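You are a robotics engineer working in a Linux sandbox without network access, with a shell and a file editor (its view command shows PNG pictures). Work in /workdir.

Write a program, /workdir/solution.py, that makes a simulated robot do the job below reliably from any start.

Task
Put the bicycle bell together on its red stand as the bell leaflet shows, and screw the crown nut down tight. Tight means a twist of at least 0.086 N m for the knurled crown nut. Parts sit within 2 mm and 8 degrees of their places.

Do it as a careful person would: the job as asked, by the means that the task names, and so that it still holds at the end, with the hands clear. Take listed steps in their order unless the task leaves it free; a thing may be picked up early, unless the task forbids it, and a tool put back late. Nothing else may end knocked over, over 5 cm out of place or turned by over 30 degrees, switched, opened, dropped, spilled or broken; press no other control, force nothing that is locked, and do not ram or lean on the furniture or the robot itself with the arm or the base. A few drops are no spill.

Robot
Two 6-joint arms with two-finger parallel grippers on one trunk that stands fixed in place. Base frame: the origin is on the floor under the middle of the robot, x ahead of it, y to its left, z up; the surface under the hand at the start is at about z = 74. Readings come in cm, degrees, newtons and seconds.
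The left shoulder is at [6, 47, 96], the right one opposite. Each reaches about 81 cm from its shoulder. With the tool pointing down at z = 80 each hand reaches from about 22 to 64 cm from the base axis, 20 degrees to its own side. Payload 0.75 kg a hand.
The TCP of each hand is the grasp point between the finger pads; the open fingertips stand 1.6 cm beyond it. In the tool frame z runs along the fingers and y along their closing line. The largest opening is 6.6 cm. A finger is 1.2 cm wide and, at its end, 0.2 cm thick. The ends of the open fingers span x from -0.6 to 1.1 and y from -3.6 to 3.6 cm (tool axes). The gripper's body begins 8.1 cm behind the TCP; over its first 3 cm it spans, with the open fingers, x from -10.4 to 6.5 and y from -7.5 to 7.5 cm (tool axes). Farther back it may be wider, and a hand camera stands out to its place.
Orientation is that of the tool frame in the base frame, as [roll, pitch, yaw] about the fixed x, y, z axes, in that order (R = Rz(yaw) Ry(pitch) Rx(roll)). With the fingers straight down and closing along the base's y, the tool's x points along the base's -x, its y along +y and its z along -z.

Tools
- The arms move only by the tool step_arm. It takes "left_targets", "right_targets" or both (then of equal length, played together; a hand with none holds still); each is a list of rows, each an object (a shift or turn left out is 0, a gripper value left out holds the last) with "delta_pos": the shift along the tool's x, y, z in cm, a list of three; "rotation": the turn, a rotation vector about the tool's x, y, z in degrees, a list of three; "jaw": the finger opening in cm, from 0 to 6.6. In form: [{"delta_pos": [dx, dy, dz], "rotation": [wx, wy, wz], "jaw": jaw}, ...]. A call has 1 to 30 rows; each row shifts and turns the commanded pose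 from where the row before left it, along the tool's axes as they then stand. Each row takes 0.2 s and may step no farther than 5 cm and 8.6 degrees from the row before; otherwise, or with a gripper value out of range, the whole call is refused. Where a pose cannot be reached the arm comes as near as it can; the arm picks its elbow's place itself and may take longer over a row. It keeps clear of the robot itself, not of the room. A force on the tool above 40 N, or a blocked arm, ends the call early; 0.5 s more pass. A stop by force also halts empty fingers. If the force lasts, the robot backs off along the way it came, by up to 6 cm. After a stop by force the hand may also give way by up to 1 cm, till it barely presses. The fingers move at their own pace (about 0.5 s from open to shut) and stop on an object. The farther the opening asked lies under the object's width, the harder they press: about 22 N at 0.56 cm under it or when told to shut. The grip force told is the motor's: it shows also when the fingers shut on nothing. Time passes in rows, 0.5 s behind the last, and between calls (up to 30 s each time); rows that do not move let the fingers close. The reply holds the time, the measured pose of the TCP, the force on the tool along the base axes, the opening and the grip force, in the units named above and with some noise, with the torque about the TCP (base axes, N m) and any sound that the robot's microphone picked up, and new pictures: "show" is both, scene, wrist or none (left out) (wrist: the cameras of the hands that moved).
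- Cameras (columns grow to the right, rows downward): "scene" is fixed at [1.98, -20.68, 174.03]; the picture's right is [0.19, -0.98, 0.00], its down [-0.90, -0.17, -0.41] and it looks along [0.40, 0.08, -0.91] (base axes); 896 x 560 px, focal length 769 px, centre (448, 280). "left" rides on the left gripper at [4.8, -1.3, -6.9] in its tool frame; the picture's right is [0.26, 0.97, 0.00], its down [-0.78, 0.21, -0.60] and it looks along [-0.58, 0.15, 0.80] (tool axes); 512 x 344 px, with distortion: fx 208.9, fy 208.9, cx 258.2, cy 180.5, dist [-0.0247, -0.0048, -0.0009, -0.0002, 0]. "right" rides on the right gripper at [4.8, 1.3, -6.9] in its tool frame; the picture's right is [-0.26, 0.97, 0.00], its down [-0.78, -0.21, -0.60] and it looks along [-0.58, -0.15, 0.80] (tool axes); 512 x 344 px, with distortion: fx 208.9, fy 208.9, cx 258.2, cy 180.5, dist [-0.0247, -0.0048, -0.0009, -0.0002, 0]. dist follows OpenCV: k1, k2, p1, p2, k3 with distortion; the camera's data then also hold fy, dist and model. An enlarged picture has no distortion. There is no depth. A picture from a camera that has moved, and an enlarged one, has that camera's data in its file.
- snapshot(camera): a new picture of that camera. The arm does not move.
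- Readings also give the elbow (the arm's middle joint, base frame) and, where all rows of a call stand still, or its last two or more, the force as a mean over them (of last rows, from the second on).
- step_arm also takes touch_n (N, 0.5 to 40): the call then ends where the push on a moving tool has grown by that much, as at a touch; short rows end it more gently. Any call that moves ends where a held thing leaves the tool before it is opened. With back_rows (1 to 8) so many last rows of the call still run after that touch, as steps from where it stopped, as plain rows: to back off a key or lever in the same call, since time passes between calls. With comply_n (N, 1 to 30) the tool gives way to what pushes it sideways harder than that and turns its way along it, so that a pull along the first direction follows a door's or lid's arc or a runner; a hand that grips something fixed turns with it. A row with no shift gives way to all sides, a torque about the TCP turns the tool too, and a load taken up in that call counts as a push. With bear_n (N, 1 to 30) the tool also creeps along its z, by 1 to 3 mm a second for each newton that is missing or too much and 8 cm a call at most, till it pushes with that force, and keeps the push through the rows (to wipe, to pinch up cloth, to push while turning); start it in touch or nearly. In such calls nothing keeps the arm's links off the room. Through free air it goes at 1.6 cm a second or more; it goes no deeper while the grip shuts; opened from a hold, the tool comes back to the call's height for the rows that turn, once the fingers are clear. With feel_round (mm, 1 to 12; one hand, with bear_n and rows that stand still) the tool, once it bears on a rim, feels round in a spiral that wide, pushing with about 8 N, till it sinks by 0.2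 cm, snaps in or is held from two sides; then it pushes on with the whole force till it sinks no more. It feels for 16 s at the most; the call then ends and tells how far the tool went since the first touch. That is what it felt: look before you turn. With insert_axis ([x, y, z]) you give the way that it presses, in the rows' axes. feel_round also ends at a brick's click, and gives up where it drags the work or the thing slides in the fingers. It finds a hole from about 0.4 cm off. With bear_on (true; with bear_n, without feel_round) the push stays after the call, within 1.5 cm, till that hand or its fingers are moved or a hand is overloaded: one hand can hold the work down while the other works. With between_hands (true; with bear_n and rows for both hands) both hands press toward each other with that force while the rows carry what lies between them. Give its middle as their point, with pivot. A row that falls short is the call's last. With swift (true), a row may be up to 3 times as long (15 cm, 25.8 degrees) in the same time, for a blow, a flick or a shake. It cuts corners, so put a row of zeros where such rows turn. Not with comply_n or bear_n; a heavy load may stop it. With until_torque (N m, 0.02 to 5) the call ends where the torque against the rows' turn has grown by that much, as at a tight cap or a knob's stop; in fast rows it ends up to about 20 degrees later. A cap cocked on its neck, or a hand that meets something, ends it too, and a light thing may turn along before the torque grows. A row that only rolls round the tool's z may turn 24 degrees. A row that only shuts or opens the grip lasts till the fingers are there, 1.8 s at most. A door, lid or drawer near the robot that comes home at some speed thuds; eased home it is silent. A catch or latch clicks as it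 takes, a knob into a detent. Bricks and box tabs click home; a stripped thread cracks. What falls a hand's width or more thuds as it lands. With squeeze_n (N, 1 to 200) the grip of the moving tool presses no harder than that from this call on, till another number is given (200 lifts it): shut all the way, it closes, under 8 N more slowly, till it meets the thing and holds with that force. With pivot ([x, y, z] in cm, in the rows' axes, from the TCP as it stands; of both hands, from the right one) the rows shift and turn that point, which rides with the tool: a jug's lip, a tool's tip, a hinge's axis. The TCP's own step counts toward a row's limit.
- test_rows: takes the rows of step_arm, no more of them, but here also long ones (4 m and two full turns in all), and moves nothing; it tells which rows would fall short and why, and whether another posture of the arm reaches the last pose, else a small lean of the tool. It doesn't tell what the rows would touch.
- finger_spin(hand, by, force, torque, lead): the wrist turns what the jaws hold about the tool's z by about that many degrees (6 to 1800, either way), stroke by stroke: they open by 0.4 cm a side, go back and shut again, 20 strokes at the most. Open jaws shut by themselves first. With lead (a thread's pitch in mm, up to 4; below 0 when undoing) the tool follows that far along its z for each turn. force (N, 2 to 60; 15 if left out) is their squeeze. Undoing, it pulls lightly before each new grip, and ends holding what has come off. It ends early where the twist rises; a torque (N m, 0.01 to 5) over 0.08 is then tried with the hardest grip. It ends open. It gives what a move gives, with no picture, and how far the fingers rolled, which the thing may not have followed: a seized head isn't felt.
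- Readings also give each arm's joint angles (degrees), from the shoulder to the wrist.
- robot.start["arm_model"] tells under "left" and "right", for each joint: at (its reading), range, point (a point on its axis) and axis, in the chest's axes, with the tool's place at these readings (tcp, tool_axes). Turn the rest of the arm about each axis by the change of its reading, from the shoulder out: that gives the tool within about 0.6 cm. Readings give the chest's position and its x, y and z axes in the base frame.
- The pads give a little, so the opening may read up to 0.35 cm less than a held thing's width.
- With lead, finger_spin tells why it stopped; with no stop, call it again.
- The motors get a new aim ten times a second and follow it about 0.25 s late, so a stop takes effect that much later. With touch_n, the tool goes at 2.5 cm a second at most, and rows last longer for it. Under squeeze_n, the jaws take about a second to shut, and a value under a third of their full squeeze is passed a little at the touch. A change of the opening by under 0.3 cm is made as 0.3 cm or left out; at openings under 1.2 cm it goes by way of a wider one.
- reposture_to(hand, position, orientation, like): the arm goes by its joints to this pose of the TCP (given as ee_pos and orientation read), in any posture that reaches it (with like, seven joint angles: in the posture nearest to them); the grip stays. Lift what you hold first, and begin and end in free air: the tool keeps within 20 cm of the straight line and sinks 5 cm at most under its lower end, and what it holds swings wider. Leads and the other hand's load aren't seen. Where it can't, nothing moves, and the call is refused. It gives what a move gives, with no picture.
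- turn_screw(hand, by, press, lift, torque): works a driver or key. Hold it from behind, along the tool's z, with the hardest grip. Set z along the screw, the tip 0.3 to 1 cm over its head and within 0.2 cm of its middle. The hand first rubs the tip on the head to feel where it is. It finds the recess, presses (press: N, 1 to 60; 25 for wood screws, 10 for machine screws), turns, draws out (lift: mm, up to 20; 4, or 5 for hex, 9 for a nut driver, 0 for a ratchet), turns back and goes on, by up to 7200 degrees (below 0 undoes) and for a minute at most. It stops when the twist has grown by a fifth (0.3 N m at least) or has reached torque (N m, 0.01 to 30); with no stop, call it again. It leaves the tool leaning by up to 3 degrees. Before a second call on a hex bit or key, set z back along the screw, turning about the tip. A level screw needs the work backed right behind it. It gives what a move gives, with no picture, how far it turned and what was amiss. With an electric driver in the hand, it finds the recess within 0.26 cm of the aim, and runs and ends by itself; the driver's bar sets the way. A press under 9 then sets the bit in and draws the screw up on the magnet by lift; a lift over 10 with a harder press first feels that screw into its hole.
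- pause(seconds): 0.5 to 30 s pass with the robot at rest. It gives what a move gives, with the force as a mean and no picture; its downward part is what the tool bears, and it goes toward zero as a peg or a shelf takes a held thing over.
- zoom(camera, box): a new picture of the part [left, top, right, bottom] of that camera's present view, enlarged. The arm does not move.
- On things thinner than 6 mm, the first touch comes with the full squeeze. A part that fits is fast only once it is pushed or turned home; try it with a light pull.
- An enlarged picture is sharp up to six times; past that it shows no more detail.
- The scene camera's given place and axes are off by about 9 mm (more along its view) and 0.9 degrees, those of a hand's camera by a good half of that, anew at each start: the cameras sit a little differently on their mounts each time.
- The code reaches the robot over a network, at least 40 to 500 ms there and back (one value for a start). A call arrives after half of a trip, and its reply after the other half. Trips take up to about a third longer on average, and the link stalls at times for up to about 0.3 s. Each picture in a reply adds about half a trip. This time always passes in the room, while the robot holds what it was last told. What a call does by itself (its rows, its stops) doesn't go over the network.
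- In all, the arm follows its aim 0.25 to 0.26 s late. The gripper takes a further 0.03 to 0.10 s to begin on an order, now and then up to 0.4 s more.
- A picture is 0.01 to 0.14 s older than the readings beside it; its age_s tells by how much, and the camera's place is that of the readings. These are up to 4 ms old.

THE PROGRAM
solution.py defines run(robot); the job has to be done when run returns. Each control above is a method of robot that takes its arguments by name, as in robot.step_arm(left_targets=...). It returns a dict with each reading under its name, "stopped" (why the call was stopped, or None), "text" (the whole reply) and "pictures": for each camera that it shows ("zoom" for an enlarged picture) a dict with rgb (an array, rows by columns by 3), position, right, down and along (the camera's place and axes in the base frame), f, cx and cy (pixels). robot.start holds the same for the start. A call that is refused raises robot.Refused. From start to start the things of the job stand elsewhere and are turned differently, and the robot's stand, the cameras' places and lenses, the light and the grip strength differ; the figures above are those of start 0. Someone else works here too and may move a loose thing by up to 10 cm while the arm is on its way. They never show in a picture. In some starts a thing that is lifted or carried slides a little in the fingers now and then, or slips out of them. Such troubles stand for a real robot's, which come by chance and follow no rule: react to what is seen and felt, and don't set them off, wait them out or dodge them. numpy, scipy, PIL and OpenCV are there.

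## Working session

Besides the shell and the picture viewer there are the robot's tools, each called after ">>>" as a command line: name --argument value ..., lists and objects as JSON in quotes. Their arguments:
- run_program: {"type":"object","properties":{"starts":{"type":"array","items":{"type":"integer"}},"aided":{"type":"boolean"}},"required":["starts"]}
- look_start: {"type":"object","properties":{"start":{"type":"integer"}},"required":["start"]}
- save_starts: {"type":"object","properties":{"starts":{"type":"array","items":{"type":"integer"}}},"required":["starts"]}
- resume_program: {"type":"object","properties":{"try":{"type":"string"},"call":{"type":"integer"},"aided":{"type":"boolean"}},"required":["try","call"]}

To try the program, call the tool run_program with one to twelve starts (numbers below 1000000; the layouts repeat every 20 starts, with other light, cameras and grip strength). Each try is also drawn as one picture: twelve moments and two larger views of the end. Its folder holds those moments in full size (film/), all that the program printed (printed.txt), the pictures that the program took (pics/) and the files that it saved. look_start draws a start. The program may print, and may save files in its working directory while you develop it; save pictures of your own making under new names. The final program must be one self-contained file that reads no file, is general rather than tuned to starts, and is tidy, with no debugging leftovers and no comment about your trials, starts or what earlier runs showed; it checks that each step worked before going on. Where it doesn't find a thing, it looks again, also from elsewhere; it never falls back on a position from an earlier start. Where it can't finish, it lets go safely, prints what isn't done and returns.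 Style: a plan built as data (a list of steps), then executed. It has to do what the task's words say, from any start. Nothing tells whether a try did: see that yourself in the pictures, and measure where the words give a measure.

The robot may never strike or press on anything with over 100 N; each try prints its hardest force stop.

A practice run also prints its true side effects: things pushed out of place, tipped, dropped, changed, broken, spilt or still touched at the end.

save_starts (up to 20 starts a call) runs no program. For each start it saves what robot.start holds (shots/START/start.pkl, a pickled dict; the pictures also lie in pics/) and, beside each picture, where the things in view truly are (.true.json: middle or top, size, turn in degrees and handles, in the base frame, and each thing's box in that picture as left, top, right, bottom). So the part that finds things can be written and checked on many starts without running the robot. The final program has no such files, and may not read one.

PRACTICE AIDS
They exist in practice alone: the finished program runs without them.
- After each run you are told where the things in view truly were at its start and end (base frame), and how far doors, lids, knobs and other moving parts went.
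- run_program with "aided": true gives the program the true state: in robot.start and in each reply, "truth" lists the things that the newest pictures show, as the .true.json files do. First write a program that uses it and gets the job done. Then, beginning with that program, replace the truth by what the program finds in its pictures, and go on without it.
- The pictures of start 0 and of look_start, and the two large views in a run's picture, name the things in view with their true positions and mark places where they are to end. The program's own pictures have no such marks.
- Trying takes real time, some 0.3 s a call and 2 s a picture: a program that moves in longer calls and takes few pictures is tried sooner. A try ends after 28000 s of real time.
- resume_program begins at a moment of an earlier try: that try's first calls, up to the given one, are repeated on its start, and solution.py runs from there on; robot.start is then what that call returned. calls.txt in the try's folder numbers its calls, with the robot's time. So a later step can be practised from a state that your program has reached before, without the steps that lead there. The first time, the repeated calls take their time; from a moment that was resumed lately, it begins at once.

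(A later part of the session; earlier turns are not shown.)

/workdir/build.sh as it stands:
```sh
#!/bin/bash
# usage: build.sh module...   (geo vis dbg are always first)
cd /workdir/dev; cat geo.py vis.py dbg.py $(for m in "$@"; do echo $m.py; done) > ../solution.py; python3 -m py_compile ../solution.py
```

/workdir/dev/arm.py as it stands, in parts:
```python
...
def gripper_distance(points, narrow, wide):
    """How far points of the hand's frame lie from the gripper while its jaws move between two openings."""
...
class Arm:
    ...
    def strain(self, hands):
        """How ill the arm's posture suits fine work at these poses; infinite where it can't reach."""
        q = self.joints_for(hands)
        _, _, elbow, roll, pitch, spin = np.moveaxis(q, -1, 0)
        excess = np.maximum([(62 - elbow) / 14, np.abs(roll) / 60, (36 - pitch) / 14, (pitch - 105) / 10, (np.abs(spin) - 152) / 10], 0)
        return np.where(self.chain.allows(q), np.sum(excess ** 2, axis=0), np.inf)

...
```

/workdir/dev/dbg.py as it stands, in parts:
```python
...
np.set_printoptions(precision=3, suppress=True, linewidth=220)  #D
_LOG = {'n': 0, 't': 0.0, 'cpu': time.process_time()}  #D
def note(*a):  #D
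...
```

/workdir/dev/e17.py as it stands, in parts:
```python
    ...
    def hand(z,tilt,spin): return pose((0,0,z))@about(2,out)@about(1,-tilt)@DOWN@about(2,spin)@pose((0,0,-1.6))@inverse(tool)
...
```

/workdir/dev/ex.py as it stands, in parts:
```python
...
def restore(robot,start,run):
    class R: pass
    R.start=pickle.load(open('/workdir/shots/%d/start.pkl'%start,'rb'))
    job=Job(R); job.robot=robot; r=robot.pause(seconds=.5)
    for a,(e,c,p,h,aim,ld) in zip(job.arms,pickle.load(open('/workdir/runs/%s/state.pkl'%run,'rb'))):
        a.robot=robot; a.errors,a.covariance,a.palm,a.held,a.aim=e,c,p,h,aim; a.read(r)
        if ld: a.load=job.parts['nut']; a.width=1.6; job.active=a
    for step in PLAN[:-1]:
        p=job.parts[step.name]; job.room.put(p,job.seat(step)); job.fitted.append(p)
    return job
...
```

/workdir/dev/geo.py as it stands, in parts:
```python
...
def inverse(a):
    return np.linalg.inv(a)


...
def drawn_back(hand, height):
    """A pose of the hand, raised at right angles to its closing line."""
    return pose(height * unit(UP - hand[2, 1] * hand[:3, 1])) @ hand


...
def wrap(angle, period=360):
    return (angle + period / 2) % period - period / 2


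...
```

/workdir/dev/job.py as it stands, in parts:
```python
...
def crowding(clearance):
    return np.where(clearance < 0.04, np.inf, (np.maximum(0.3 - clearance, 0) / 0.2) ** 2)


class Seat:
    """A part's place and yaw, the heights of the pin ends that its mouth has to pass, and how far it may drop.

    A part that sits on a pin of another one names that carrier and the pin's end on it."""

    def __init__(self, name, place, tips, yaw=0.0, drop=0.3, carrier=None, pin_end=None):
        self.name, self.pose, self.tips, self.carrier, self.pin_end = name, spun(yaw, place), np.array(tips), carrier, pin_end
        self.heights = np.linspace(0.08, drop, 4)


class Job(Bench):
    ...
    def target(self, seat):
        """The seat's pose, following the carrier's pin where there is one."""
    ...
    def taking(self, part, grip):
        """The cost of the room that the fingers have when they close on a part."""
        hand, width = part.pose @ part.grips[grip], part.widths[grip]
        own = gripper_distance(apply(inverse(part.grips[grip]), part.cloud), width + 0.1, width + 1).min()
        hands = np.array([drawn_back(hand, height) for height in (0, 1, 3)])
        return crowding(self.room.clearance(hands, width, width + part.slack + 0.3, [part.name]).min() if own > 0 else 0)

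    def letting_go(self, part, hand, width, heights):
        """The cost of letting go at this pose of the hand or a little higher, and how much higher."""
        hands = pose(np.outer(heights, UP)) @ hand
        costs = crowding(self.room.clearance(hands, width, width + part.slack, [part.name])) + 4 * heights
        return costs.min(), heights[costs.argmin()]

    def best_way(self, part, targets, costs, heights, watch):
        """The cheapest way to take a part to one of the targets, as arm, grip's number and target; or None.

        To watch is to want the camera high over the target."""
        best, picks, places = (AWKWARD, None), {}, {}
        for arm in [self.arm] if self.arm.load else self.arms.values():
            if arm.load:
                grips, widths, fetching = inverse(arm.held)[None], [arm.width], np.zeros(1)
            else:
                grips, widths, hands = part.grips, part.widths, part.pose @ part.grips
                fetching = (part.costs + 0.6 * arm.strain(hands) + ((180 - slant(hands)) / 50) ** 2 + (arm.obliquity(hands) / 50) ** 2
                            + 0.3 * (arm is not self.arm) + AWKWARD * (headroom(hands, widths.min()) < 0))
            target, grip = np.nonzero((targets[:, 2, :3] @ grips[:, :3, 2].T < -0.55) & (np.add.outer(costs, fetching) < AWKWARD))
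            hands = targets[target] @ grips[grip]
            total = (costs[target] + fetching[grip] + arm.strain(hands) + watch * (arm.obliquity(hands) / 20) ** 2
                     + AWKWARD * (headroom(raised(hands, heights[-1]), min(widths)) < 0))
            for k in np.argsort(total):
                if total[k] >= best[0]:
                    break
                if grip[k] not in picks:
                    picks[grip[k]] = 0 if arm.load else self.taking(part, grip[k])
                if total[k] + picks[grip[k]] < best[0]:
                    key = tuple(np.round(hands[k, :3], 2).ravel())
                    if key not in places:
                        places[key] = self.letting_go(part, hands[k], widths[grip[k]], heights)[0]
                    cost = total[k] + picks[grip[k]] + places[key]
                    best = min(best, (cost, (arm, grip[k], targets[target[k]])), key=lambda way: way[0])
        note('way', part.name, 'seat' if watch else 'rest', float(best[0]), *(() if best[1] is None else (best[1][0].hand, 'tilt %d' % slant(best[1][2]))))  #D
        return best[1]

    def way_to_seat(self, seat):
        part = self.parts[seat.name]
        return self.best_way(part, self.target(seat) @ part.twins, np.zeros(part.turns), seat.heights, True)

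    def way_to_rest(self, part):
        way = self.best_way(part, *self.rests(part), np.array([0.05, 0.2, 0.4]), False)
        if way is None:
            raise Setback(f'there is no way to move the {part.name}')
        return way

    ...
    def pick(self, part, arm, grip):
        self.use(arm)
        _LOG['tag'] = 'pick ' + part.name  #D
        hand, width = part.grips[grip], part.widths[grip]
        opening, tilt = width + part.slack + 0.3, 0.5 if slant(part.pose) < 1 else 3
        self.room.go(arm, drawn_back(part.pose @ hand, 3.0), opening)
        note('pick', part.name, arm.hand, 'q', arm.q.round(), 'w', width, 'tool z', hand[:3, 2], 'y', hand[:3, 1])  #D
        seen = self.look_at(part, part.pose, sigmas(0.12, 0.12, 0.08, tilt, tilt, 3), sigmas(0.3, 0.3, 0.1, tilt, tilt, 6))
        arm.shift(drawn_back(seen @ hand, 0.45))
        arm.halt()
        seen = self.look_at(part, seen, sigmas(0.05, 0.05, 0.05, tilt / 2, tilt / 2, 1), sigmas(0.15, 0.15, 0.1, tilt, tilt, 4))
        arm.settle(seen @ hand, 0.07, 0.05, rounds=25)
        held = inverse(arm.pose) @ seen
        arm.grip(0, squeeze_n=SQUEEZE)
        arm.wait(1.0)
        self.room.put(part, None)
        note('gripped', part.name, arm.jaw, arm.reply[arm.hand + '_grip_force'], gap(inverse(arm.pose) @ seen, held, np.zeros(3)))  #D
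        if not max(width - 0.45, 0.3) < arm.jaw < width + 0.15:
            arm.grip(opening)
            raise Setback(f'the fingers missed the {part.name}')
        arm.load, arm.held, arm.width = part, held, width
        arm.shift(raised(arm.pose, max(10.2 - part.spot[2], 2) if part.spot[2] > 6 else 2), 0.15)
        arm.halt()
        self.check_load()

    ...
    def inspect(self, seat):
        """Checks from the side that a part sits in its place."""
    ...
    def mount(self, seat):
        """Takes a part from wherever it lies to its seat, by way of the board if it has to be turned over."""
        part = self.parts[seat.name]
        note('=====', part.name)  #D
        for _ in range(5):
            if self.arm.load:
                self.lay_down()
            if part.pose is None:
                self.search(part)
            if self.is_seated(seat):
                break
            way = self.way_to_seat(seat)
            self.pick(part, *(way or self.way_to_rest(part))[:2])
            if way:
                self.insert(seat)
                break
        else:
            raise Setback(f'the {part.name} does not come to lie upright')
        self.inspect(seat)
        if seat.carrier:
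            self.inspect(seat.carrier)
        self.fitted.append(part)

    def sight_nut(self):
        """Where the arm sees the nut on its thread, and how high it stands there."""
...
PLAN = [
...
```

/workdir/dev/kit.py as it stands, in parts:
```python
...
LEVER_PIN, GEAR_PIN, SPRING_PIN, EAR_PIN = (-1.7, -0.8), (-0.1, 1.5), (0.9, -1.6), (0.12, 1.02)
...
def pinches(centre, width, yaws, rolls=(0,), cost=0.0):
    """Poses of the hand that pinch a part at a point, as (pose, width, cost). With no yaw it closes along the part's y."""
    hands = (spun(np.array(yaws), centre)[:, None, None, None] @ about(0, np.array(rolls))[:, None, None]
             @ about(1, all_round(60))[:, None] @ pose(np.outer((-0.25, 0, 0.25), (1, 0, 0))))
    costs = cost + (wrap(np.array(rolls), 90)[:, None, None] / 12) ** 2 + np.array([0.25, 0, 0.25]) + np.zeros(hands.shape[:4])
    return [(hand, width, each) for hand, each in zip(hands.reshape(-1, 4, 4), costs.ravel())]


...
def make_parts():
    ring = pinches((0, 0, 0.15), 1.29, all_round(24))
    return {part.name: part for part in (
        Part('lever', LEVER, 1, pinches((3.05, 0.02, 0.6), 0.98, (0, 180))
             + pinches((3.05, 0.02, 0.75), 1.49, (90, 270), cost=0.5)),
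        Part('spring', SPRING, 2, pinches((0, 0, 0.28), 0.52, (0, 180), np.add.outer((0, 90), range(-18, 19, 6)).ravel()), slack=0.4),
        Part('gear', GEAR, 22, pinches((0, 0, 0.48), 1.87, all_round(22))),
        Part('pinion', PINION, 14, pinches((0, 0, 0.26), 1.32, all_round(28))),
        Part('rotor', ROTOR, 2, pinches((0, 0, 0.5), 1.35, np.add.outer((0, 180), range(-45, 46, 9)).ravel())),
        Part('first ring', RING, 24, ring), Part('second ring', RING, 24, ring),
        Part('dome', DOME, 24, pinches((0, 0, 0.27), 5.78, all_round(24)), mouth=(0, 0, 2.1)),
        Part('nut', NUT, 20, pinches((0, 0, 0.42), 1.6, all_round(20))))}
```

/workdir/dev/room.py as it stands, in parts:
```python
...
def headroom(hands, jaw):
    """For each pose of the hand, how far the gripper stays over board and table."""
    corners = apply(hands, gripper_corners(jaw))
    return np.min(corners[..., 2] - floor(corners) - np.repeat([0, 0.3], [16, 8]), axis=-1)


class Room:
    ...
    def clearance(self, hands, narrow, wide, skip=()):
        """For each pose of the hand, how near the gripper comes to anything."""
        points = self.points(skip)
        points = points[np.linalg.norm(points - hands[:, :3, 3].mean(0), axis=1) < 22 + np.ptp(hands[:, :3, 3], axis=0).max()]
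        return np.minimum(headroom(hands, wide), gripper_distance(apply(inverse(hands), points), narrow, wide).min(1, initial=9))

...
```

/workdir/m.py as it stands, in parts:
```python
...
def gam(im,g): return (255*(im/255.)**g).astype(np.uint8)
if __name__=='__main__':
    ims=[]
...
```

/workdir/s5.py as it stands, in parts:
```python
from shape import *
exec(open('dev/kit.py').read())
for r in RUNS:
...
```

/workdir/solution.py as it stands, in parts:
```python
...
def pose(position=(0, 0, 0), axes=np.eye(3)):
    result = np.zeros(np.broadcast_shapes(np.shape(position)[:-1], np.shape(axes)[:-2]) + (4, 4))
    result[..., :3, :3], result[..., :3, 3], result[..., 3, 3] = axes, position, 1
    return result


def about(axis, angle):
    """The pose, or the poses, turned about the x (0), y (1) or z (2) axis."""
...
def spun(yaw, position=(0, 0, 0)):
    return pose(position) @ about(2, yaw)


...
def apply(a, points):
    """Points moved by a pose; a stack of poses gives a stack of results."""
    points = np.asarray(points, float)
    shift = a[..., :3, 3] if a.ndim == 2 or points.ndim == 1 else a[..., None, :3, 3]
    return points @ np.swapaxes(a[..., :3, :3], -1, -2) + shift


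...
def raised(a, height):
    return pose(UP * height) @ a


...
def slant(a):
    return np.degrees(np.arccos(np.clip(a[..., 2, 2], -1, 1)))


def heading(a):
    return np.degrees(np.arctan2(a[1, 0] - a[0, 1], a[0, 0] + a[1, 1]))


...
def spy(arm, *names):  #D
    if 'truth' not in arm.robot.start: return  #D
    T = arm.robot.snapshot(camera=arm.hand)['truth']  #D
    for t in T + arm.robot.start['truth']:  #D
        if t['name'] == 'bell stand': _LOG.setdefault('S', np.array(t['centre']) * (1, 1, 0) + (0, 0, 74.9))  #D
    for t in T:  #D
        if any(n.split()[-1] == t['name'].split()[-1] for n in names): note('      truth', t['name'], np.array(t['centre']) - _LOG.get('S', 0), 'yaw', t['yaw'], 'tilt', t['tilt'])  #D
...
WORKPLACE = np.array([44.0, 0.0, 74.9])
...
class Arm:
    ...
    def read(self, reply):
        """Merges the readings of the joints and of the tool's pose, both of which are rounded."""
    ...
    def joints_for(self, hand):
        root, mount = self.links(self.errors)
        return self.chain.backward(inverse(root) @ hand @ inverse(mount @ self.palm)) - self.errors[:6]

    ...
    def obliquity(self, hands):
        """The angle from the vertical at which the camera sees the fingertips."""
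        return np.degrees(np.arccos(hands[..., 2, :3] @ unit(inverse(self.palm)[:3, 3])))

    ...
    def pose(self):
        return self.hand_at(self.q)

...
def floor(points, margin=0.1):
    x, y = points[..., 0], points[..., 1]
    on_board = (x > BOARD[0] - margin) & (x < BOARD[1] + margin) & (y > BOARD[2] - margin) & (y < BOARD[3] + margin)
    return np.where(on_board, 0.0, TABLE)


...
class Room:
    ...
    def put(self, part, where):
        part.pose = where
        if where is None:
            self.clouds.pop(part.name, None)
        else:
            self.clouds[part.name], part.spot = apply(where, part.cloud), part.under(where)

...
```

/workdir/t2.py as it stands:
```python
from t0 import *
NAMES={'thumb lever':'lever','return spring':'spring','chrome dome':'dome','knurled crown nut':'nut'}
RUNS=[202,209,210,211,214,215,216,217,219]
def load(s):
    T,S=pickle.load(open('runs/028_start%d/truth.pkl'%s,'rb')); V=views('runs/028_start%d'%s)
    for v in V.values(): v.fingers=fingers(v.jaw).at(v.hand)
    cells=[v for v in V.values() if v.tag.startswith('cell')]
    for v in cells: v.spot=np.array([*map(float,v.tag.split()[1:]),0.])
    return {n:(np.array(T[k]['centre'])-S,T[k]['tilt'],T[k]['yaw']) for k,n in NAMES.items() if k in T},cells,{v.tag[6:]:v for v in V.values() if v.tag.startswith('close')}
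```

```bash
        arm.take_aim(aim + 0.35 * play * (0, 1, 1, 0, 0, 0))
        arm.grip(0, squeeze_n=squeeze)

    def run_down(self, point, low):
        """One long stroke with a light grip. It tells whether the nut resisted."""
        arm = self.arm
        self.take_nut(arm.wrench(point, -155), 15 if low else 9)
        axis, jaw = apply(inverse(arm.pose), point), arm.jaw
        for _ in range(15 if low else 6):
            free = arm.spin(20, 5, until_torque=0.04) if low else arm.spin(52, 11, until_torque=0.05)
            moved = apply(arm.pose, axis) - point
            note('   spun', free, arm.twist, arm.jaw, moved)  #D
            if not free or np.linalg.norm(moved[:2]) > 0.25 or abs(arm.jaw - jaw) > 0.12:
                return True
            if abs(moved[2]) > 0.2:
                break
        return False

    def pull_tight(self, point):
        """One short stroke with the hardest grip. It returns the twists that were felt on the way."""
        arm, twists = self.arm, []
        self.take_nut(arm.wrench(point, -10) @ pose((-0.3, 0, 0)), 200)
        for _ in range(6):
            arm.spin(4, 2)
            twists.append(arm.twist)
        note('   hard', twists, arm.jaw, arm.reply[arm.hand + '_grip_force'])  #D
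        arm.halt()
        return np.array(twists)

    def screw_down(self, seat):
        nut = self.parts[seat.name]
        if nut.pose is None:
            self.mount(seat)
        _LOG['tag'] = 'screw'  #D
        self.use(min(self.arms.values(), key=lambda arm: np.linalg.norm(arm.shoulder)))
        arm, resisted = self.arm, False
        start = arm.wrench(UP * (nut.pose[2, 3] + 0.42), -155)
        self.room.go(arm, raised(start, 2), 2.6)
        arm.shift(raised(start, 0.3))
        for _ in range(30):
            arm.spin((-10 if resisted else -155) - arm.q[5] - arm.errors[5], 22)
            arm.halt()
            point, height = self.sight_nut()
            try:
                if resisted:
                    twists = self.pull_tight(point + 0.42 * UP)
                    resisted = twists[2:].mean() > 0.06
                    if np.sort(twists)[-2] > 0.15 and height < 8.99:
                        return
                else:
                    resisted = self.run_down(point + 0.42 * UP, height < 9.05)
            finally:
                arm.grip(2.6)
        raise Setback('the nut does not get tight')

    def withdraw(self):
        if self.arm.load:
            self.lay_down()
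        self.back_off()
        self.room.park(self.arm)


# ---------------------------------------------------------------- the plan

LEVER_SEAT = Seat('lever', (*LEVER_PIN, PLATE), [7.08], yaw=-136.3)
ROTOR_SEAT = Seat('rotor', (0, 0, 7.11), [9.7, 8.75], yaw=90, drop=0.6)
NUT_SEAT = Seat('nut', (0, 0, 9.38), [9.7], drop=0.08)

# Each step is its name, the method that does it, and that method's arguments.
PLAN = [
    ('make room', Job.make_room),
    ('calibrate the left arm', Job.calibrate, 'left'),
    ('calibrate the right arm', Job.calibrate, 'right'),
    ('find the loose parts', Job.take_stock, 'dome', 'lever', 'nut', 'spring'),
    ('fit the lever', Job.mount, LEVER_SEAT),
    ('fit the spring', Job.mount, Seat('spring', (-0.09, -1.61, 6.45), [7.07], drop=0.35, carrier=LEVER_SEAT, pin_end=(*EAR_PIN, 0.7))),
    ('fit the gear', Job.mount, Seat('gear', (*GEAR_PIN, PLATE), [7.08], yaw=8.2, drop=0.5)),
    ('fit the pinion', Job.mount, Seat('pinion', (0, 0, 6.49), [9.7, 8.75], yaw=12.9, drop=1.2)),
    ('fit the rotor', Job.mount, ROTOR_SEAT),
    ('fit the first ring', Job.mount, Seat('first ring', (0, 1.5, 7.36), [7.96], carrier=ROTOR_SEAT, pin_end=(1.5, 0, 0.7))),
    ('fit the second ring', Job.mount, Seat('second ring', (0, -1.5, 7.36), [7.96], carrier=ROTOR_SEAT, pin_end=(-1.5, 0, 0.7))),
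    ('fit the dome', Job.mount, Seat('dome', (0, 0, 6.7), [9.7], drop=0.5)),
    ('start the nut', Job.mount, NUT_SEAT),
    ('screw the nut down tight', Job.screw_down, NUT_SEAT),
    ('clear the hands', Job.withdraw),
]


def attempt(job, name, action, *arguments, tries=6):
    """Tries a step till it works, backing off after each setback, and tells whether it did."""
    for number in range(tries):
        try:
            if number:
                job.back_off()
            action(job, *arguments)
            return True
        except Setback as setback:
            note('SETBACK', name, str(setback)[:200])  #D
            print(f'Setback ({name}): {str(setback)[:80]}')
    return False


def run(robot):
    job = Job(robot)
    for number, step in enumerate(PLAN):
        save(job, number)  #D
        if not attempt(job, *step):
            attempt(job, *PLAN[-1])
            print('Not done:', ', '.join(name for name, *_ in PLAN[number:-1]))
            return
    print('The bell is put together and its nut is tight.')
EOF
cat >> dev/dbg.py <<'EOF'
def save(job, number):  #D
    note('## step', number, 'calls', _LOG.get('calls'))  #D
    pickle.dump(({h: {k: v for k, v in a.__dict__.items() if k not in ('robot', 'load', 'chain', 'reply')} | {'chain_': a.chain.__dict__} for h, a in job.arms.items()}, job.arm.hand, {n: (p.pose, p.spot) for n, p in job.parts.items()}, [p.name for p in job.fitted], _LOG.get('S')), open('state%02d.pkl' % number, 'wb'))  #D
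EOF
./build.sh arm kit find room cal bench job && echo ok; head -5 runs/028_start202/calls.txt
```

```text
ok
1 1.2 s reposture_to
2 5.9 s step_arm
3 7.0 s reposture_to
4 8.1 s reposture_to
5 12.4 s step_arm
```

```bash
cd /workdir && python3 - <<'EOF'
s=open('dev/job.py').read()
s=s.replace('''        if seat.carrier:
            self.inspect(seat.carrier)
''','''        if seat.carrier:
            carrier = self.parts[seat.carrier.name]; where = carrier.pose  #D
            try: self.inspect(seat.carrier)  #D
            except Setback as e: note('CARRIER', str(e)); self.room.put(carrier, where)  #D
''')
open('dev/job.py','w').write(s)
EOF
./build.sh arm kit find room cal bench job
cat > fake.py <<'EOF'
# planner check on the true layouts, with nominal calibration
import pickle,numpy as np,os,json,glob,sys,time
os.makedirs('/tmp/w',exist_ok=True); os.chdir('/tmp/w')
exec(open('/workdir/solution.py').read())
LAST=[0]
def note(*a):
    if a[0]=='way': LAST[0]=a[3]
NAMES={'thumb lever':'lever','return spring':'spring','chrome dome':'dome','knurled crown nut':'nut'}
def from_truth(part,t,S):
    off={'lever':46.3}.get(part.name,0)
    c=apply(spun(-off),part.cloud); c=(c.min(0)+c.max(0))/2
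    w=pose(np.array(t['centre'])-S)@spun(t['yaw'])@pose(-c)@spun(-off)
    if t['tilt']>60: w=w@pose(part.middle)@about(0,t['tilt'])@pose(-part.middle)
    low=apply(w,part.cloud); return raised(w,(floor(low).max() if w[2,3]<.6 else .9)-low[:,2].min())
def setup(s):
    class R: start=pickle.load(open('/workdir/shots/%d/start.pkl'%s,'rb'))
    T={}
    for f in sorted(glob.glob('/workdir/shots/%d/pics/*.true.json'%s)):
        d=json.load(open(f)); d=d if isinstance(d,list) else d.get('things',d)
        for t in d: T.setdefault(t['name'],t)
    S=np.array(T['bell stand']['centre'])*(1,1,0)+(0,0,74.9)
    job=Job(R)
    for a in job.arms.values(): a.errors[12:15]=WORKPLACE-S
    for k,n in NAMES.items():
        if k in T: job.room.put(job.parts[n],from_truth(job.parts[n],T[k],S))
    return job,S
if __name__=='__main__':
  for s in map(int,sys.argv[2:]):
    job,S=setup(s); print('start',s,S[:2])
    for name,f,*a in PLAN:
        if f is not Job.mount: continue
        seat=a[0]; part=job.parts[seat.name]; t=time.time()
        for k in range(3):
            if part.pose is None or (sys.argv[1]!='all' and part.name not in sys.argv[1].split(',')): break
            way=job.way_to_seat(seat); kind='seat'
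            if way is None:
                try: way=job.way_to_rest(part); kind='REST'
                except Setback: print('  ',part.name,'NONE'); break
            arm,grip,tg=way; g=part.grips[grip]; h=tg@g
            print('   %-11s'%part.name,kind,'%.1f'%LAST[0],arm.hand[0],'w',part.widths[grip],'pick',arm.joints_for(part.pose@g).round().astype(int),'place',arm.joints_for(h).round().astype(int),'obl %d tilt %d roll %d left %d'%(arm.obliquity(h),180-slant(h),np.degrees(np.arcsin(h[2,1])),slant(tg)),np.round(job.letting_go(part,h,part.widths[grip],seat.heights),2),'%.1fs'%(time.time()-t))
            if kind=='seat': break
            job.room.put(part,spun(heading(tg),(*tg[:2,3],0)))
        job.room.put(part,seat.pose)
EOF
export OMP_NUM_THREADS=1 OPENBLAS_NUM_THREADS=1; python3 fake.py all 1 & python3 fake.py lever,spring,nut 9 14 17 > /tmp/o; wait; cat /tmp/o
```

```text
start 1 [44.  1.]
   lever       seat 3.7 r w 1.49 pick [ 51  37  93   3  45 154] place [ 55  53  48  -6  80 -77] obl 22 tilt 6 roll 0 left 0 [0.32 0.08] 0.2s
   spring      seat 6.7 r w 0.52 pick [ 65  61  46  -7  63 126] place [48 53 50  9 69 44] obl 27 tilt 11 roll 12 left 0 [0.84 0.08] 1.0s
   gear        seat 1.3 l w 1.87 pick [-44  46  77 -11  72 -31] place [ -45   45   67  -15   57 -128] obl 11 tilt 17 roll 0 left 0 [0.71 0.08] 0.7s
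   pinion      seat 1.7 l w 1.32 pick [-46  39  92   6  67  15] place [ -46   48   61  -15   59 -130] obl 11 tilt 17 roll 0 left 0 [0.7  0.08] 0.9s
   rotor       seat 0.9 l w 1.35 pick [ -37   36   97  -18   34 -131] place [ -48   44   67   -9   53 -151] obl 11 tilt 17 roll 0 left 0 [0.32 0.08] 0.1s
   first ring  seat 1.7 l w 1.29 pick [-26  41  88 -20  59 -60] place [ -45   44   66  -15   58 -128] obl 11 tilt 17 roll 0 left 0 [0.74 0.08] 0.8s
   second ring seat 2.1 l w 1.29 pick [-38  45  79  22  56  85] place [ -47   49   56  -14   62 -132] obl 11 tilt 17 roll 0 left 0 [0.85 0.08] 0.6s
   dome        seat 1.8 r w 5.78 pick [34 53 64 17 72 57] place [  54   48   59   -9   56 -152] obl 12 tilt 17 roll 0 left 0 [0.32 0.08] 0.3s
   nut         seat 1.3 r w 1.6 pick [ 49  43  84  -5  70 -12] place [ 49  46  59   8  59 154] obl 12 tilt 17 roll 0 left 0 [0.32 0.08] 0.4s
start 9 [44. -4.]
   lever       seat 2.0 l w 1.49 pick [-29  48  77 -26  74 -45] place [-60  46  69  11  37 159] obl 7 tilt 30 roll 0 left 0 [0.32 0.08] 0.0s
   spring NONE
   nut         seat 1.3 r w 1.6 pick [ 66  31 112 -30  38 -78] place [ 45  38  74  10  53 148] obl 11 tilt 17 roll 0 left 0 [0.32 0.08] 0.4s
start 14 [39. -9.]
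   lever       seat 1.2 r w 0.98 pick [  64   38   94  -18   34 -133] place [49 43 70  2 85  5] obl 12 tilt 17 roll 0 left 0 [0.32 0.08] 0.0s
   spring      seat 4.5 r w 0.52 pick [ 25  31 113 -11  56 -53] place [39 41 75 21 73 29] obl 10 tilt 21 roll 12 left 0 [0.66 0.08] 0.5s
   nut         REST 5.9 r w 1.6 pick [ 40  51  68 -14  47  44] place [ 80  61  58 -41  84 -54] obl 18 tilt 45 roll 0 left 26 [0.32 0.08] 0.2s
   nut         seat 1.3 r w 1.6 pick [ 70  54  62 -16  74 -53] place [ 45  25  96  12  43 146] obl 12 tilt 17 roll 0 left 0 [0.32 0.08] 0.7s
start 17 [44. 11.]
   lever       REST 4.3 r w 1.49 pick [ 19  42 100  71  38  61] place [ 73  60  62 -56  24  72] obl 75 tilt 48 roll 0 left 0 [0.32 0.08] 0.0s
   lever       seat 2.2 l w 0.98 pick [-49  33 102  -1  51  -5] place [-46  41  72  -7  67 -87] obl 22 tilt 6 roll 0 left 0 [0.32 0.08] 0.1s
   spring      seat 7.6 l w 0.52 pick [-54  47  75  -4  46 107] place [-48  53  50   8  86 -50] obl 33 tilt 11 roll 12 left 0 [0.98 0.08] 0.6s
   nut         seat 1.0 l w 1.6 pick [ -32   53   64  -18   54 -114] place [-47  29  89  12  46 144] obl 12 tilt 17 roll 0 left 0 [0.32 0.08] 0.2s
```

```bash
cd /workdir && python3 - <<'EOF'
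def sub(f,a,b):
    s=open(f).read(); assert s.count(a)>=1,(f,a); open(f,'w').write(s.replace(a,b,1))
sub('dev/job.py','''    A part that sits on a pin of another one names that carrier and the pin's end on it."""

    def __init__(self, name, place, tips, yaw=0.0, drop=0.3, carrier=None, pin_end=None):
        self.name, self.pose, self.tips, self.carrier, self.pin_end = name, spun(yaw, place), np.array(tips), carrier, pin_end
        self.heights = np.linspace(0.08, drop, 4)
''','''    A part that sits on a pin of another one names that carrier and the pin's end on it. One with wide eyes may lean."""

    def __init__(self, name, place, tips, yaw=0.0, drop=0.3, carrier=None, pin_end=None, leans=(0,)):
        self.name, self.pose, self.tips, self.carrier, self.pin_end = name, spun(yaw, place), np.array(tips), carrier, pin_end
        self.heights, self.leans = np.linspace(0.08, drop, 4), np.array(leans)
''')
sub('dev/job.py','''        return self.best_way(part, self.target(seat) @ part.twins, np.zeros(part.turns), seat.heights, True)
''','''        targets = self.target(seat) @ part.twins[:, None] @ about(0, seat.leans)
        return self.best_way(part, targets.reshape(-1, 4, 4), np.tile((seat.leans / 9) ** 2, part.turns), seat.heights, True)
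''')
sub('dev/job.py','''drop=0.35, carrier=LEVER_SEAT, pin_end=(*EAR_PIN, 0.7))),''','''drop=0.35, carrier=LEVER_SEAT,
                                       pin_end=(*EAR_PIN, 0.7), leans=range(-12, 13, 3))),''')
sub('dev/kit.py','''np.add.outer((0, 90), range(-18, 19, 6)).ravel())''','''(-6, 0, 6, 84, 90, 96))''')
EOF
./build.sh arm kit find room cal bench job
cat > f2.py <<'EOF'
import sys; sys.argv=sys.argv[:1]
__name__='x'; exec(open('/workdir/fake.py').read())
job,S=setup(9); part=job.parts['spring']; print(part.pose, part.spot)
for arm in job.arms.values():
    hands=part.pose@part.grips
    f=part.costs+.6*arm.strain(hands)+((180-slant(hands))/50)**2+(arm.obliquity(hands)/50)**2
    hr=headroom(hands,.52)
    for k in np.argsort(f)[:10]: print(arm.hand,'%.1f %.2f'%(f[k],hr[k]),job.taking(part,k),hands[k,:3,2],gripper_distance(apply(inverse(part.grips[k]),part.cloud),.62,1.5).min())
EOF
export OMP_NUM_THREADS=1 OPENBLAS_NUM_THREADS=1; python3 f2.py; python3 fake.py spring 0 1 3 5 6 17 14
```

```text
[[ -0.174   0.271   0.947 -15.065]
 [  0.985   0.048   0.167  -2.646]
 [  0.      0.961  -0.276  -0.485]
 [  0.      0.      0.      1.   ]] [-14.8  -2.6  -0.9]
left 1.0 0.12 inf [-0.229 -0.252 -0.94 ] 0.023161221711909097
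left 1.0 0.12 inf [-0.229 -0.252 -0.94 ] 0.023161221711909097
left 1.0 0.16 inf [-0.131 -0.234 -0.963] 0.02222373323135879
left 1.0 0.16 inf [-0.131 -0.234 -0.963] 0.02222373323135879
left 1.2 0.07 inf [-0.205 -0.35  -0.914] 0.02299756527060043
left 1.2 0.07 inf [-0.205 -0.35  -0.914] 0.02299756527060043
left 1.2 0.07 inf [-0.229 -0.252 -0.94 ] 0.023161221711909097
left 1.2 0.07 inf [-0.229 -0.252 -0.94 ] 0.023161221711909097
left 1.3 0.11 inf [-0.131 -0.234 -0.963] 0.02222373323135879
left 1.3 0.11 inf [-0.131 -0.234 -0.963] 0.02222373323135879
right 0.6 0.17 inf [-0.288  0.055 -0.956] 0.022526954811098843
right 0.6 0.17 inf [-0.288  0.055 -0.956] 0.022526954811098843
right 0.6 0.12 inf [-0.302  0.158 -0.94 ] 0.023679574300989326
right 0.6 0.12 inf [-0.302  0.158 -0.94 ] 0.023679574300989326
right 0.6 0.16 inf [-0.203  0.175 -0.963] 0.02222373323135879
right 0.6 0.16 inf [-0.203  0.175 -0.963] 0.02222373323135879
right 0.6 0.22 inf [-0.271 -0.048 -0.961] 0.022093826519577198
right 0.6 0.22 inf [-0.271 -0.048 -0.961] 0.022093826519577198
right 0.6 0.21 inf [-0.188  0.073 -0.979] 0.02222373323135879
right 0.6 0.21 inf [-0.188  0.073 -0.979] 0.02222373323135879
start 0 [44. -4.]
   spring      seat 3.7 r w 0.52 pick [35 46 77 10 57 45] place [42 48 60 14 69 37] obl 21 tilt 13 roll 12 left 6 [0.67 0.08] 1.1s
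start 1 [44.  1.]
   spring      seat 8.2 l w 0.52 pick [-57  31 111  20  14 164] place [-60  60  40  26  77 116] obl 3 tilt 25 roll -9 left 3 [1.21 0.08] 0.6s
start 3 [39.  6.]
   spring      seat 3.2 l w 0.52 pick [-69  37  95  18  50 101] place [-59  48  60  17  77 117] obl 16 tilt 16 roll -12 left 6 [0.53 0.08] 0.8s
start 5 [49.  1.]
   spring      seat 3.9 r w 0.52 pick [ 62  38  96 -33  50 -54] place [  52   50   60  -17   50 -118] obl 16 tilt 25 roll -9 left 3 [1.21 0.08] 0.4s
start 6 [49.  6.]
   spring      seat 3.4 l w 0.52 pick [-34  44  86 -30  66 -49] place [-55  52  56  33  64 114] obl 2 tilt 31 roll -9 left 8 [0.63 0.08] 0.3s
start 17 [44. 11.]
   spring      seat 7.6 l w 0.52 pick [-55  51  67  -2  57 105] place [-48  53  50   8  86 -50] obl 33 tilt 12 roll 12 left 6 [1.01 0.08] 0.5s
start 14 [39. -9.]
   spring      seat 3.3 r w 0.52 pick [ 27  29 117 -16  50 -47] place [39 41 75 21 73 29] obl 10 tilt 21 roll 12 left 6 [0.68 0.08] 0.7s
```

```bash
cd /workdir && python3 - <<'EOF'
def sub(f,a,b):
    s=open(f).read(); assert s.count(a)>=1,(f,a); open(f,'w').write(s.replace(a,b,1))
sub('dev/job.py','''        """The cost of the room that the fingers have when they close on a part."""
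        hand, width = part.pose @ part.grips[grip], part.widths[grip]
        own = gripper_distance(apply(inverse(part.grips[grip]), part.cloud), width + 0.1, width + 1).min()
        hands = np.array([drawn_back(hand, height) for height in (0, 1, 3)])
        return crowding(self.room.clearance(hands, width, width + part.slack + 0.3, [part.name]).min() if own > 0 else 0)
''','''        """The cost of the room that the fingers have around a part, and how far they should be open."""
        hand, width = part.pose @ part.grips[grip], part.widths[grip]
        if gripper_distance(apply(inverse(part.grips[grip]), part.cloud), width + 0.2, width + 1).min() < 0:
            return np.inf, None
        hands = np.array([drawn_back(hand, height) for height in (0, 1, 3)])
        return min((crowding(self.room.clearance(hands, width, width + spare, [part.name]).min()) + cost, width + spare)
                   for spare, cost in ((0.9, 0), (0.6, 1), (0.35, 4)))
''')
sub('dev/job.py','''else self.taking(part, grip[k])''','''else self.taking(part, grip[k])[0]''')
sub('dev/job.py','''opening, tilt = width + part.slack + 0.3, 0.5''','''opening, tilt = self.taking(part, grip)[1], 0.5''')
sub('dev/kit.py','''(-6, 0, 6, 84, 90, 96))''','''(-18, -6, 0, 6, 18, 60, 72, 84, 90, 96, 108, 120))''')
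sub('dev/kit.py','''(wrap(np.array(rolls), 90)[:, None, None] / 12) ** 2''','''(wrap(np.array(rolls), 90)[:, None, None] / 8) ** 2''')
sub('dev/dbg.py',"_LOG = {'n': 0,","_LOG = {'false': True, 'n': 0,")
EOF
./build.sh arm kit find room cal bench job; export OMP_NUM_THREADS=1 OPENBLAS_NUM_THREADS=1; python3 fake.py spring 9 1 17
```

```text
start 9 [44. -4.]
   spring NONE
start 1 [44.  1.]
   spring      seat 8.7 l w 0.52 pick [-57  31 111  20  14 164] place [-60  60  40  26  77 116] obl 3 tilt 25 roll -9 left 3 [1.21 0.08] 1.2s
start 17 [44. 11.]
   spring      seat 8.9 l w 0.52 pick [-55  51  67  -2  57 105] place [-48  53  50   8  86 -50] obl 33 tilt 12 roll 12 left 6 [1.01 0.08] 1.3s
```

>>> run_program --starts '[300,303,312,314]' --aided true

```text
start 300: the program ran to its end; ended at 1780 s after 999 calls; force stops 0; side effects: none; picture: runs/029_start300/film.png
truly, at the start (base frame, cm): thumb lever middle [50.6, -33.3, 74.7], turned 52.0 degrees; return spring middle [45.7, -14.9, 75.2], turned -16.0 degrees; white gear middle [35.5, 7.5, 75.9], turned -90.0 degrees; brass pinion middle [35.5, 15.0, 76.0], turned -90.0 degrees; green rotor middle [43.5, 8.5, 76.2], turned -90.0 degrees; striker ring middle [43.8, 16.0, 75.9], turned -90.0 degrees; striker ring middle [50.6, 16.0, 75.9], turned -90.0 degrees; chrome dome middle [53.1, 0.6, 76.0], turned -5.0 degrees; knurled crown nut middle [51.4, 9.5, 75.5], turned -136.0 degrees; bell stand middle [44.0, -4.0, 79.7], turned -90.0 degrees; bell board middle [43.0, -4.0, 75.1], turned -90.0 degrees; folded orange t-shirt middle [72.5, 24.2, 77.1], turned -89.0 degrees; folded orange t-shirt middle [73.0, 24.8, 75.0], turned -91.0 degrees; orange t-shirt middle [73.7, 1.5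, 76.6], its own corners (two of the hem, then the upper outer ends) [[71.4, 7.0, 74.6], [76.1, 4.5, 74.2], [70.3, 0.6, 74.1], [88.3, 1.7, 74.7]], the middle of its top edge [77.5, -2.4, 74.2], 20% lying open
truly, at the end (base frame, cm): thumb lever middle [41.4, -5.5, 81.8], turned -88.0 degrees; chrome dome middle [43.8, -4.1, 82.7], turned 3.0 degrees; knurled crown nut middle [43.9, -4.2, 84.4], turned -169.0 degrees; cage nut middle [54.0, -56.5, 76.1], turned -90.0 degrees; cage nut middle [54.0, -63.0, 76.1], turned -90.0 degrees; dust shield middle [60.5, -56.5, 75.9], turned -90.0 degrees; worn pulley middle [55.0, -70.5, 76.1], turned -90.0 degrees; dust shield middle [60.5, -63.0, 75.9], turned -90.0 degrees
The bell is put together and its nut is tight.

start 303: the program ran to its end; ended at 1910 s after 1154 calls; force stops 0; side effects: none; picture: runs/029_start303/film.png
truly, at the start (base frame, cm): thumb lever middle [48.8, 6.9, 75.6], turned 120.0 degrees; return spring middle [26.8, 6.9, 75.2], turned -1.0 degrees; white gear middle [30.5, 17.5, 75.9], turned -90.0 degrees; brass pinion middle [30.5, 25.0, 76.0], turned -90.0 degrees; green rotor middle [38.5, 18.5, 76.2], turned -90.0 degrees; striker ring middle [38.8, 26.0, 75.9], turned -90.0 degrees; striker ring middle [45.6, 26.0, 75.9], turned -90.0 degrees; chrome dome middle [38.6, -17.7, 76.0], turned -110.0 degrees; knurled crown nut middle [31.1, 0.7, 75.5], turned 13.0 degrees; bell stand middle [39.0, 6.0, 79.7], turned -90.0 degrees; bell board middle [38.0, 6.0, 75.1], turned -90.0 degrees; bell leaflet middle [65.0, -21.5, 87.3], turned -90.0 degrees; folded orange t-shirt middle [67.5, 34.2, 77.1], turned -89.0 degrees; orange t-shirt middle [68.7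, 11.5, 76.6], its own corners (two of the hem, then the upper outer ends) [[66.4, 17.0, 74.6], [71.1, 14.5, 74.2], [65.3, 10.6, 74.1], [83.3, 11.7, 74.7]], the middle of its top edge [72.5, 7.6, 74.2], 20% lying open; folded orange t-shirt middle [68.0, 34.8, 75.0], turned -91.0 degrees
truly, at the end (base frame, cm): thumb lever middle [36.5, 4.6, 81.8], turned -87.0 degrees; return spring middle [38.9, 4.3, 81.7], turned -179.0 degrees; white gear middle [38.9, 7.5, 81.5], turned 172.0 degrees; brass pinion middle [39.0, 6.0, 81.7], turned 91.0 degrees; green rotor middle [39.0, 6.0, 82.5], turned 93.0 degrees; striker ring middle [38.9, 7.4, 82.5], turned -45.0 degrees; striker ring middle [39.0, 4.5, 82.5], turned -1.0 degrees; chrome dome middle [39.0, 5.9, 82.7], turned 94.0 degrees; knurled crown nut middle [31.1, 0.7, 75.5], turned 13.0 degrees; cage nut middle [49.0, -46.5, 76.1], turned -90.0 degrees; cage nut middle [49.0, -53.0, 76.1], turned -90.0 degrees; worn pulley middle [50.0, -60.5, 76.1], turned -90.0 degrees; dust shield middle [55.5, -46.5, 75.9], turned -90.0 degrees; dust shield middle [55.5, -53.0, 75.9], turned -90.0 degrees; pulley middle [50.5, -69.0, 76.1], turned -90.0 degrees; dust shield middle [62.0, -46.5, 75.9], turned -90.0 degrees
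Setback (fit the spring): the fingers missed the spring
Setback (fit the spring): the fingers missed the spring
Setback (start the nut): the fingers missed the nut
Setback (start the nut): the fingers missed the nut
Setback (start the nut): the fingers missed the nut
Setback (start the nut): the fingers missed the nut
Setback (start the nut): the fingers missed the nut
Setback (start the nut): the fingers missed the nut
Not done: start the nut, screw the nut down tight

start 312: the program ran to its end; ended at 2378 s after 1410 calls; force stops 0; side effects: none; picture: runs/029_start312/film.png
truly, at the start (base frame, cm): thumb lever middle [33.2, -21.3, 75.2], turned -121.0 degrees; return spring middle [32.7, -10.2, 75.2], turned 137.0 degrees; white gear middle [35.5, 17.5, 75.9], turned -90.0 degrees; brass pinion middle [35.5, 25.0, 76.0], turned -90.0 degrees; green rotor middle [43.5, 18.5, 76.2], turned -90.0 degrees; striker ring middle [43.8, 26.0, 75.9], turned -90.0 degrees; striker ring middle [50.6, 26.0, 75.9], turned -90.0 degrees; chrome dome middle [52.2, 20.0, 76.0], turned -71.0 degrees; knurled crown nut middle [42.1, -11.1, 75.5], turned 121.0 degrees; bell stand middle [44.0, 6.0, 79.7], turned -90.0 degrees; bell board middle [43.0, 6.0, 75.1], turned -90.0 degrees; bell leaflet middle [70.0, -21.5, 87.3], turned -90.0 degrees
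truly, at the end (base frame, cm): thumb lever middle [41.4, 4.8, 81.8], turned -90.0 degrees; chrome dome middle [43.9, 6.1, 82.7], turned -96.0 degrees; knurled crown nut middle [43.9, 6.1, 84.4], turned -32.0 degrees; cage nut middle [54.0, -46.5, 76.1], turned -90.0 degrees; cage nut middle [54.0, -53.0, 76.1], turned -90.0 degrees; worn pulley middle [55.0, -60.5, 76.1], turned -90.0 degrees; dust shield middle [60.5, -46.5, 75.9], turned -90.0 degrees; dust shield middle [60.5, -53.0, 75.9], turned -90.0 degrees; pulley middle [55.5, -69.0, 76.1], turned -90.0 degrees
Setback (fit the lever): the lever is not where it was expected
The bell is put together and its nut is tight.

start 314: the program ran to its end; ended at 2194 s after 1219 calls; force stops 0; side effects: none; picture: runs/029_start314/film.png
truly, at the start (base frame, cm): thumb lever middle [29.9, -3.8, 75.6], turned 77.0 degrees; return spring middle [35.7, -37.2, 74.3], turned -96.0 degrees; white gear middle [30.5, 2.5, 75.9], turned -90.0 degrees; brass pinion middle [30.5, 10.0, 76.0], turned -90.0 degrees; green rotor middle [38.5, 3.5, 76.2], turned -90.0 degrees; striker ring middle [38.8, 11.0, 75.9], turned -90.0 degrees; striker ring middle [45.6, 11.0, 75.9], turned -90.0 degrees; chrome dome middle [45.0, -34.3, 76.0], turned -135.0 degrees; knurled crown nut middle [52.7, -12.0, 74.8], turned -85.0 degrees; bell stand middle [39.0, -9.0, 79.7], turned -90.0 degrees; bell board middle [38.0, -9.0, 75.1], turned -90.0 degrees; folded orange t-shirt middle [67.5, 19.2, 77.1], turned -89.0 degrees; folded orange t-shirt middle [68.0, 19.9, 75.0], turned -91.0 degrees; orange t-shirt middle [68.7, -3.4, 76.6], its own corners (two of the hem, then the upper outer ends) [[66.4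, 2.1, 74.6], [71.1, -0.5, 74.2], [65.3, -4.4, 74.1], [83.3, -3.3, 74.7]], the middle of its top edge [72.5, -7.4, 74.2], 20% lying open
truly, at the end (base frame, cm): thumb lever middle [36.5, -10.4, 81.8], turned -88.0 degrees; return spring middle [38.9, -10.7, 81.7], turned -180.0 degrees; white gear middle [38.8, -7.6, 81.5], turned -75.0 degrees; brass pinion middle [39.0, -9.1, 81.7], turned -63.0 degrees; green rotor middle [38.9, -9.1, 82.5], turned -84.0 degrees; striker ring middle [38.8, -7.6, 82.5], turned -46.0 degrees; striker ring middle [39.0, -10.6, 82.5], turned 158.0 degrees; chrome dome middle [38.9, -9.1, 82.7], turned 180.0 degrees; knurled crown nut middle [38.9, -9.1, 84.4], turned -112.0 degrees; cage nut middle [49.0, -61.5, 76.1], turned -90.0 degrees; cage nut middle [49.0, -68.0, 76.1], turned -90.0 degrees; dust shield middle [55.5, -61.5, 75.9], turned -90.0 degrees; bell leaflet middle [65.0, -36.5, 87.3], turned -90.0 degrees; dust shield middle [55.5, -68.0, 75.9], turned -90.0 degrees; worn pulley middle [50.0, -75.5, 76.1], turned -90.0 degrees; dust shield middle [62.0, -61.5, 75.9], turned -90.0 degrees
Setback (fit the dome): stopped in row 10 (right hand): the held thing left the tool; the commanded pose
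Setback (start the nut): stopped in row 7 (right hand): the held thing left the tool; the commanded pose 
Setback (start the nut): the fingers missed the nut
The bell is put together and its nut is tight.
```

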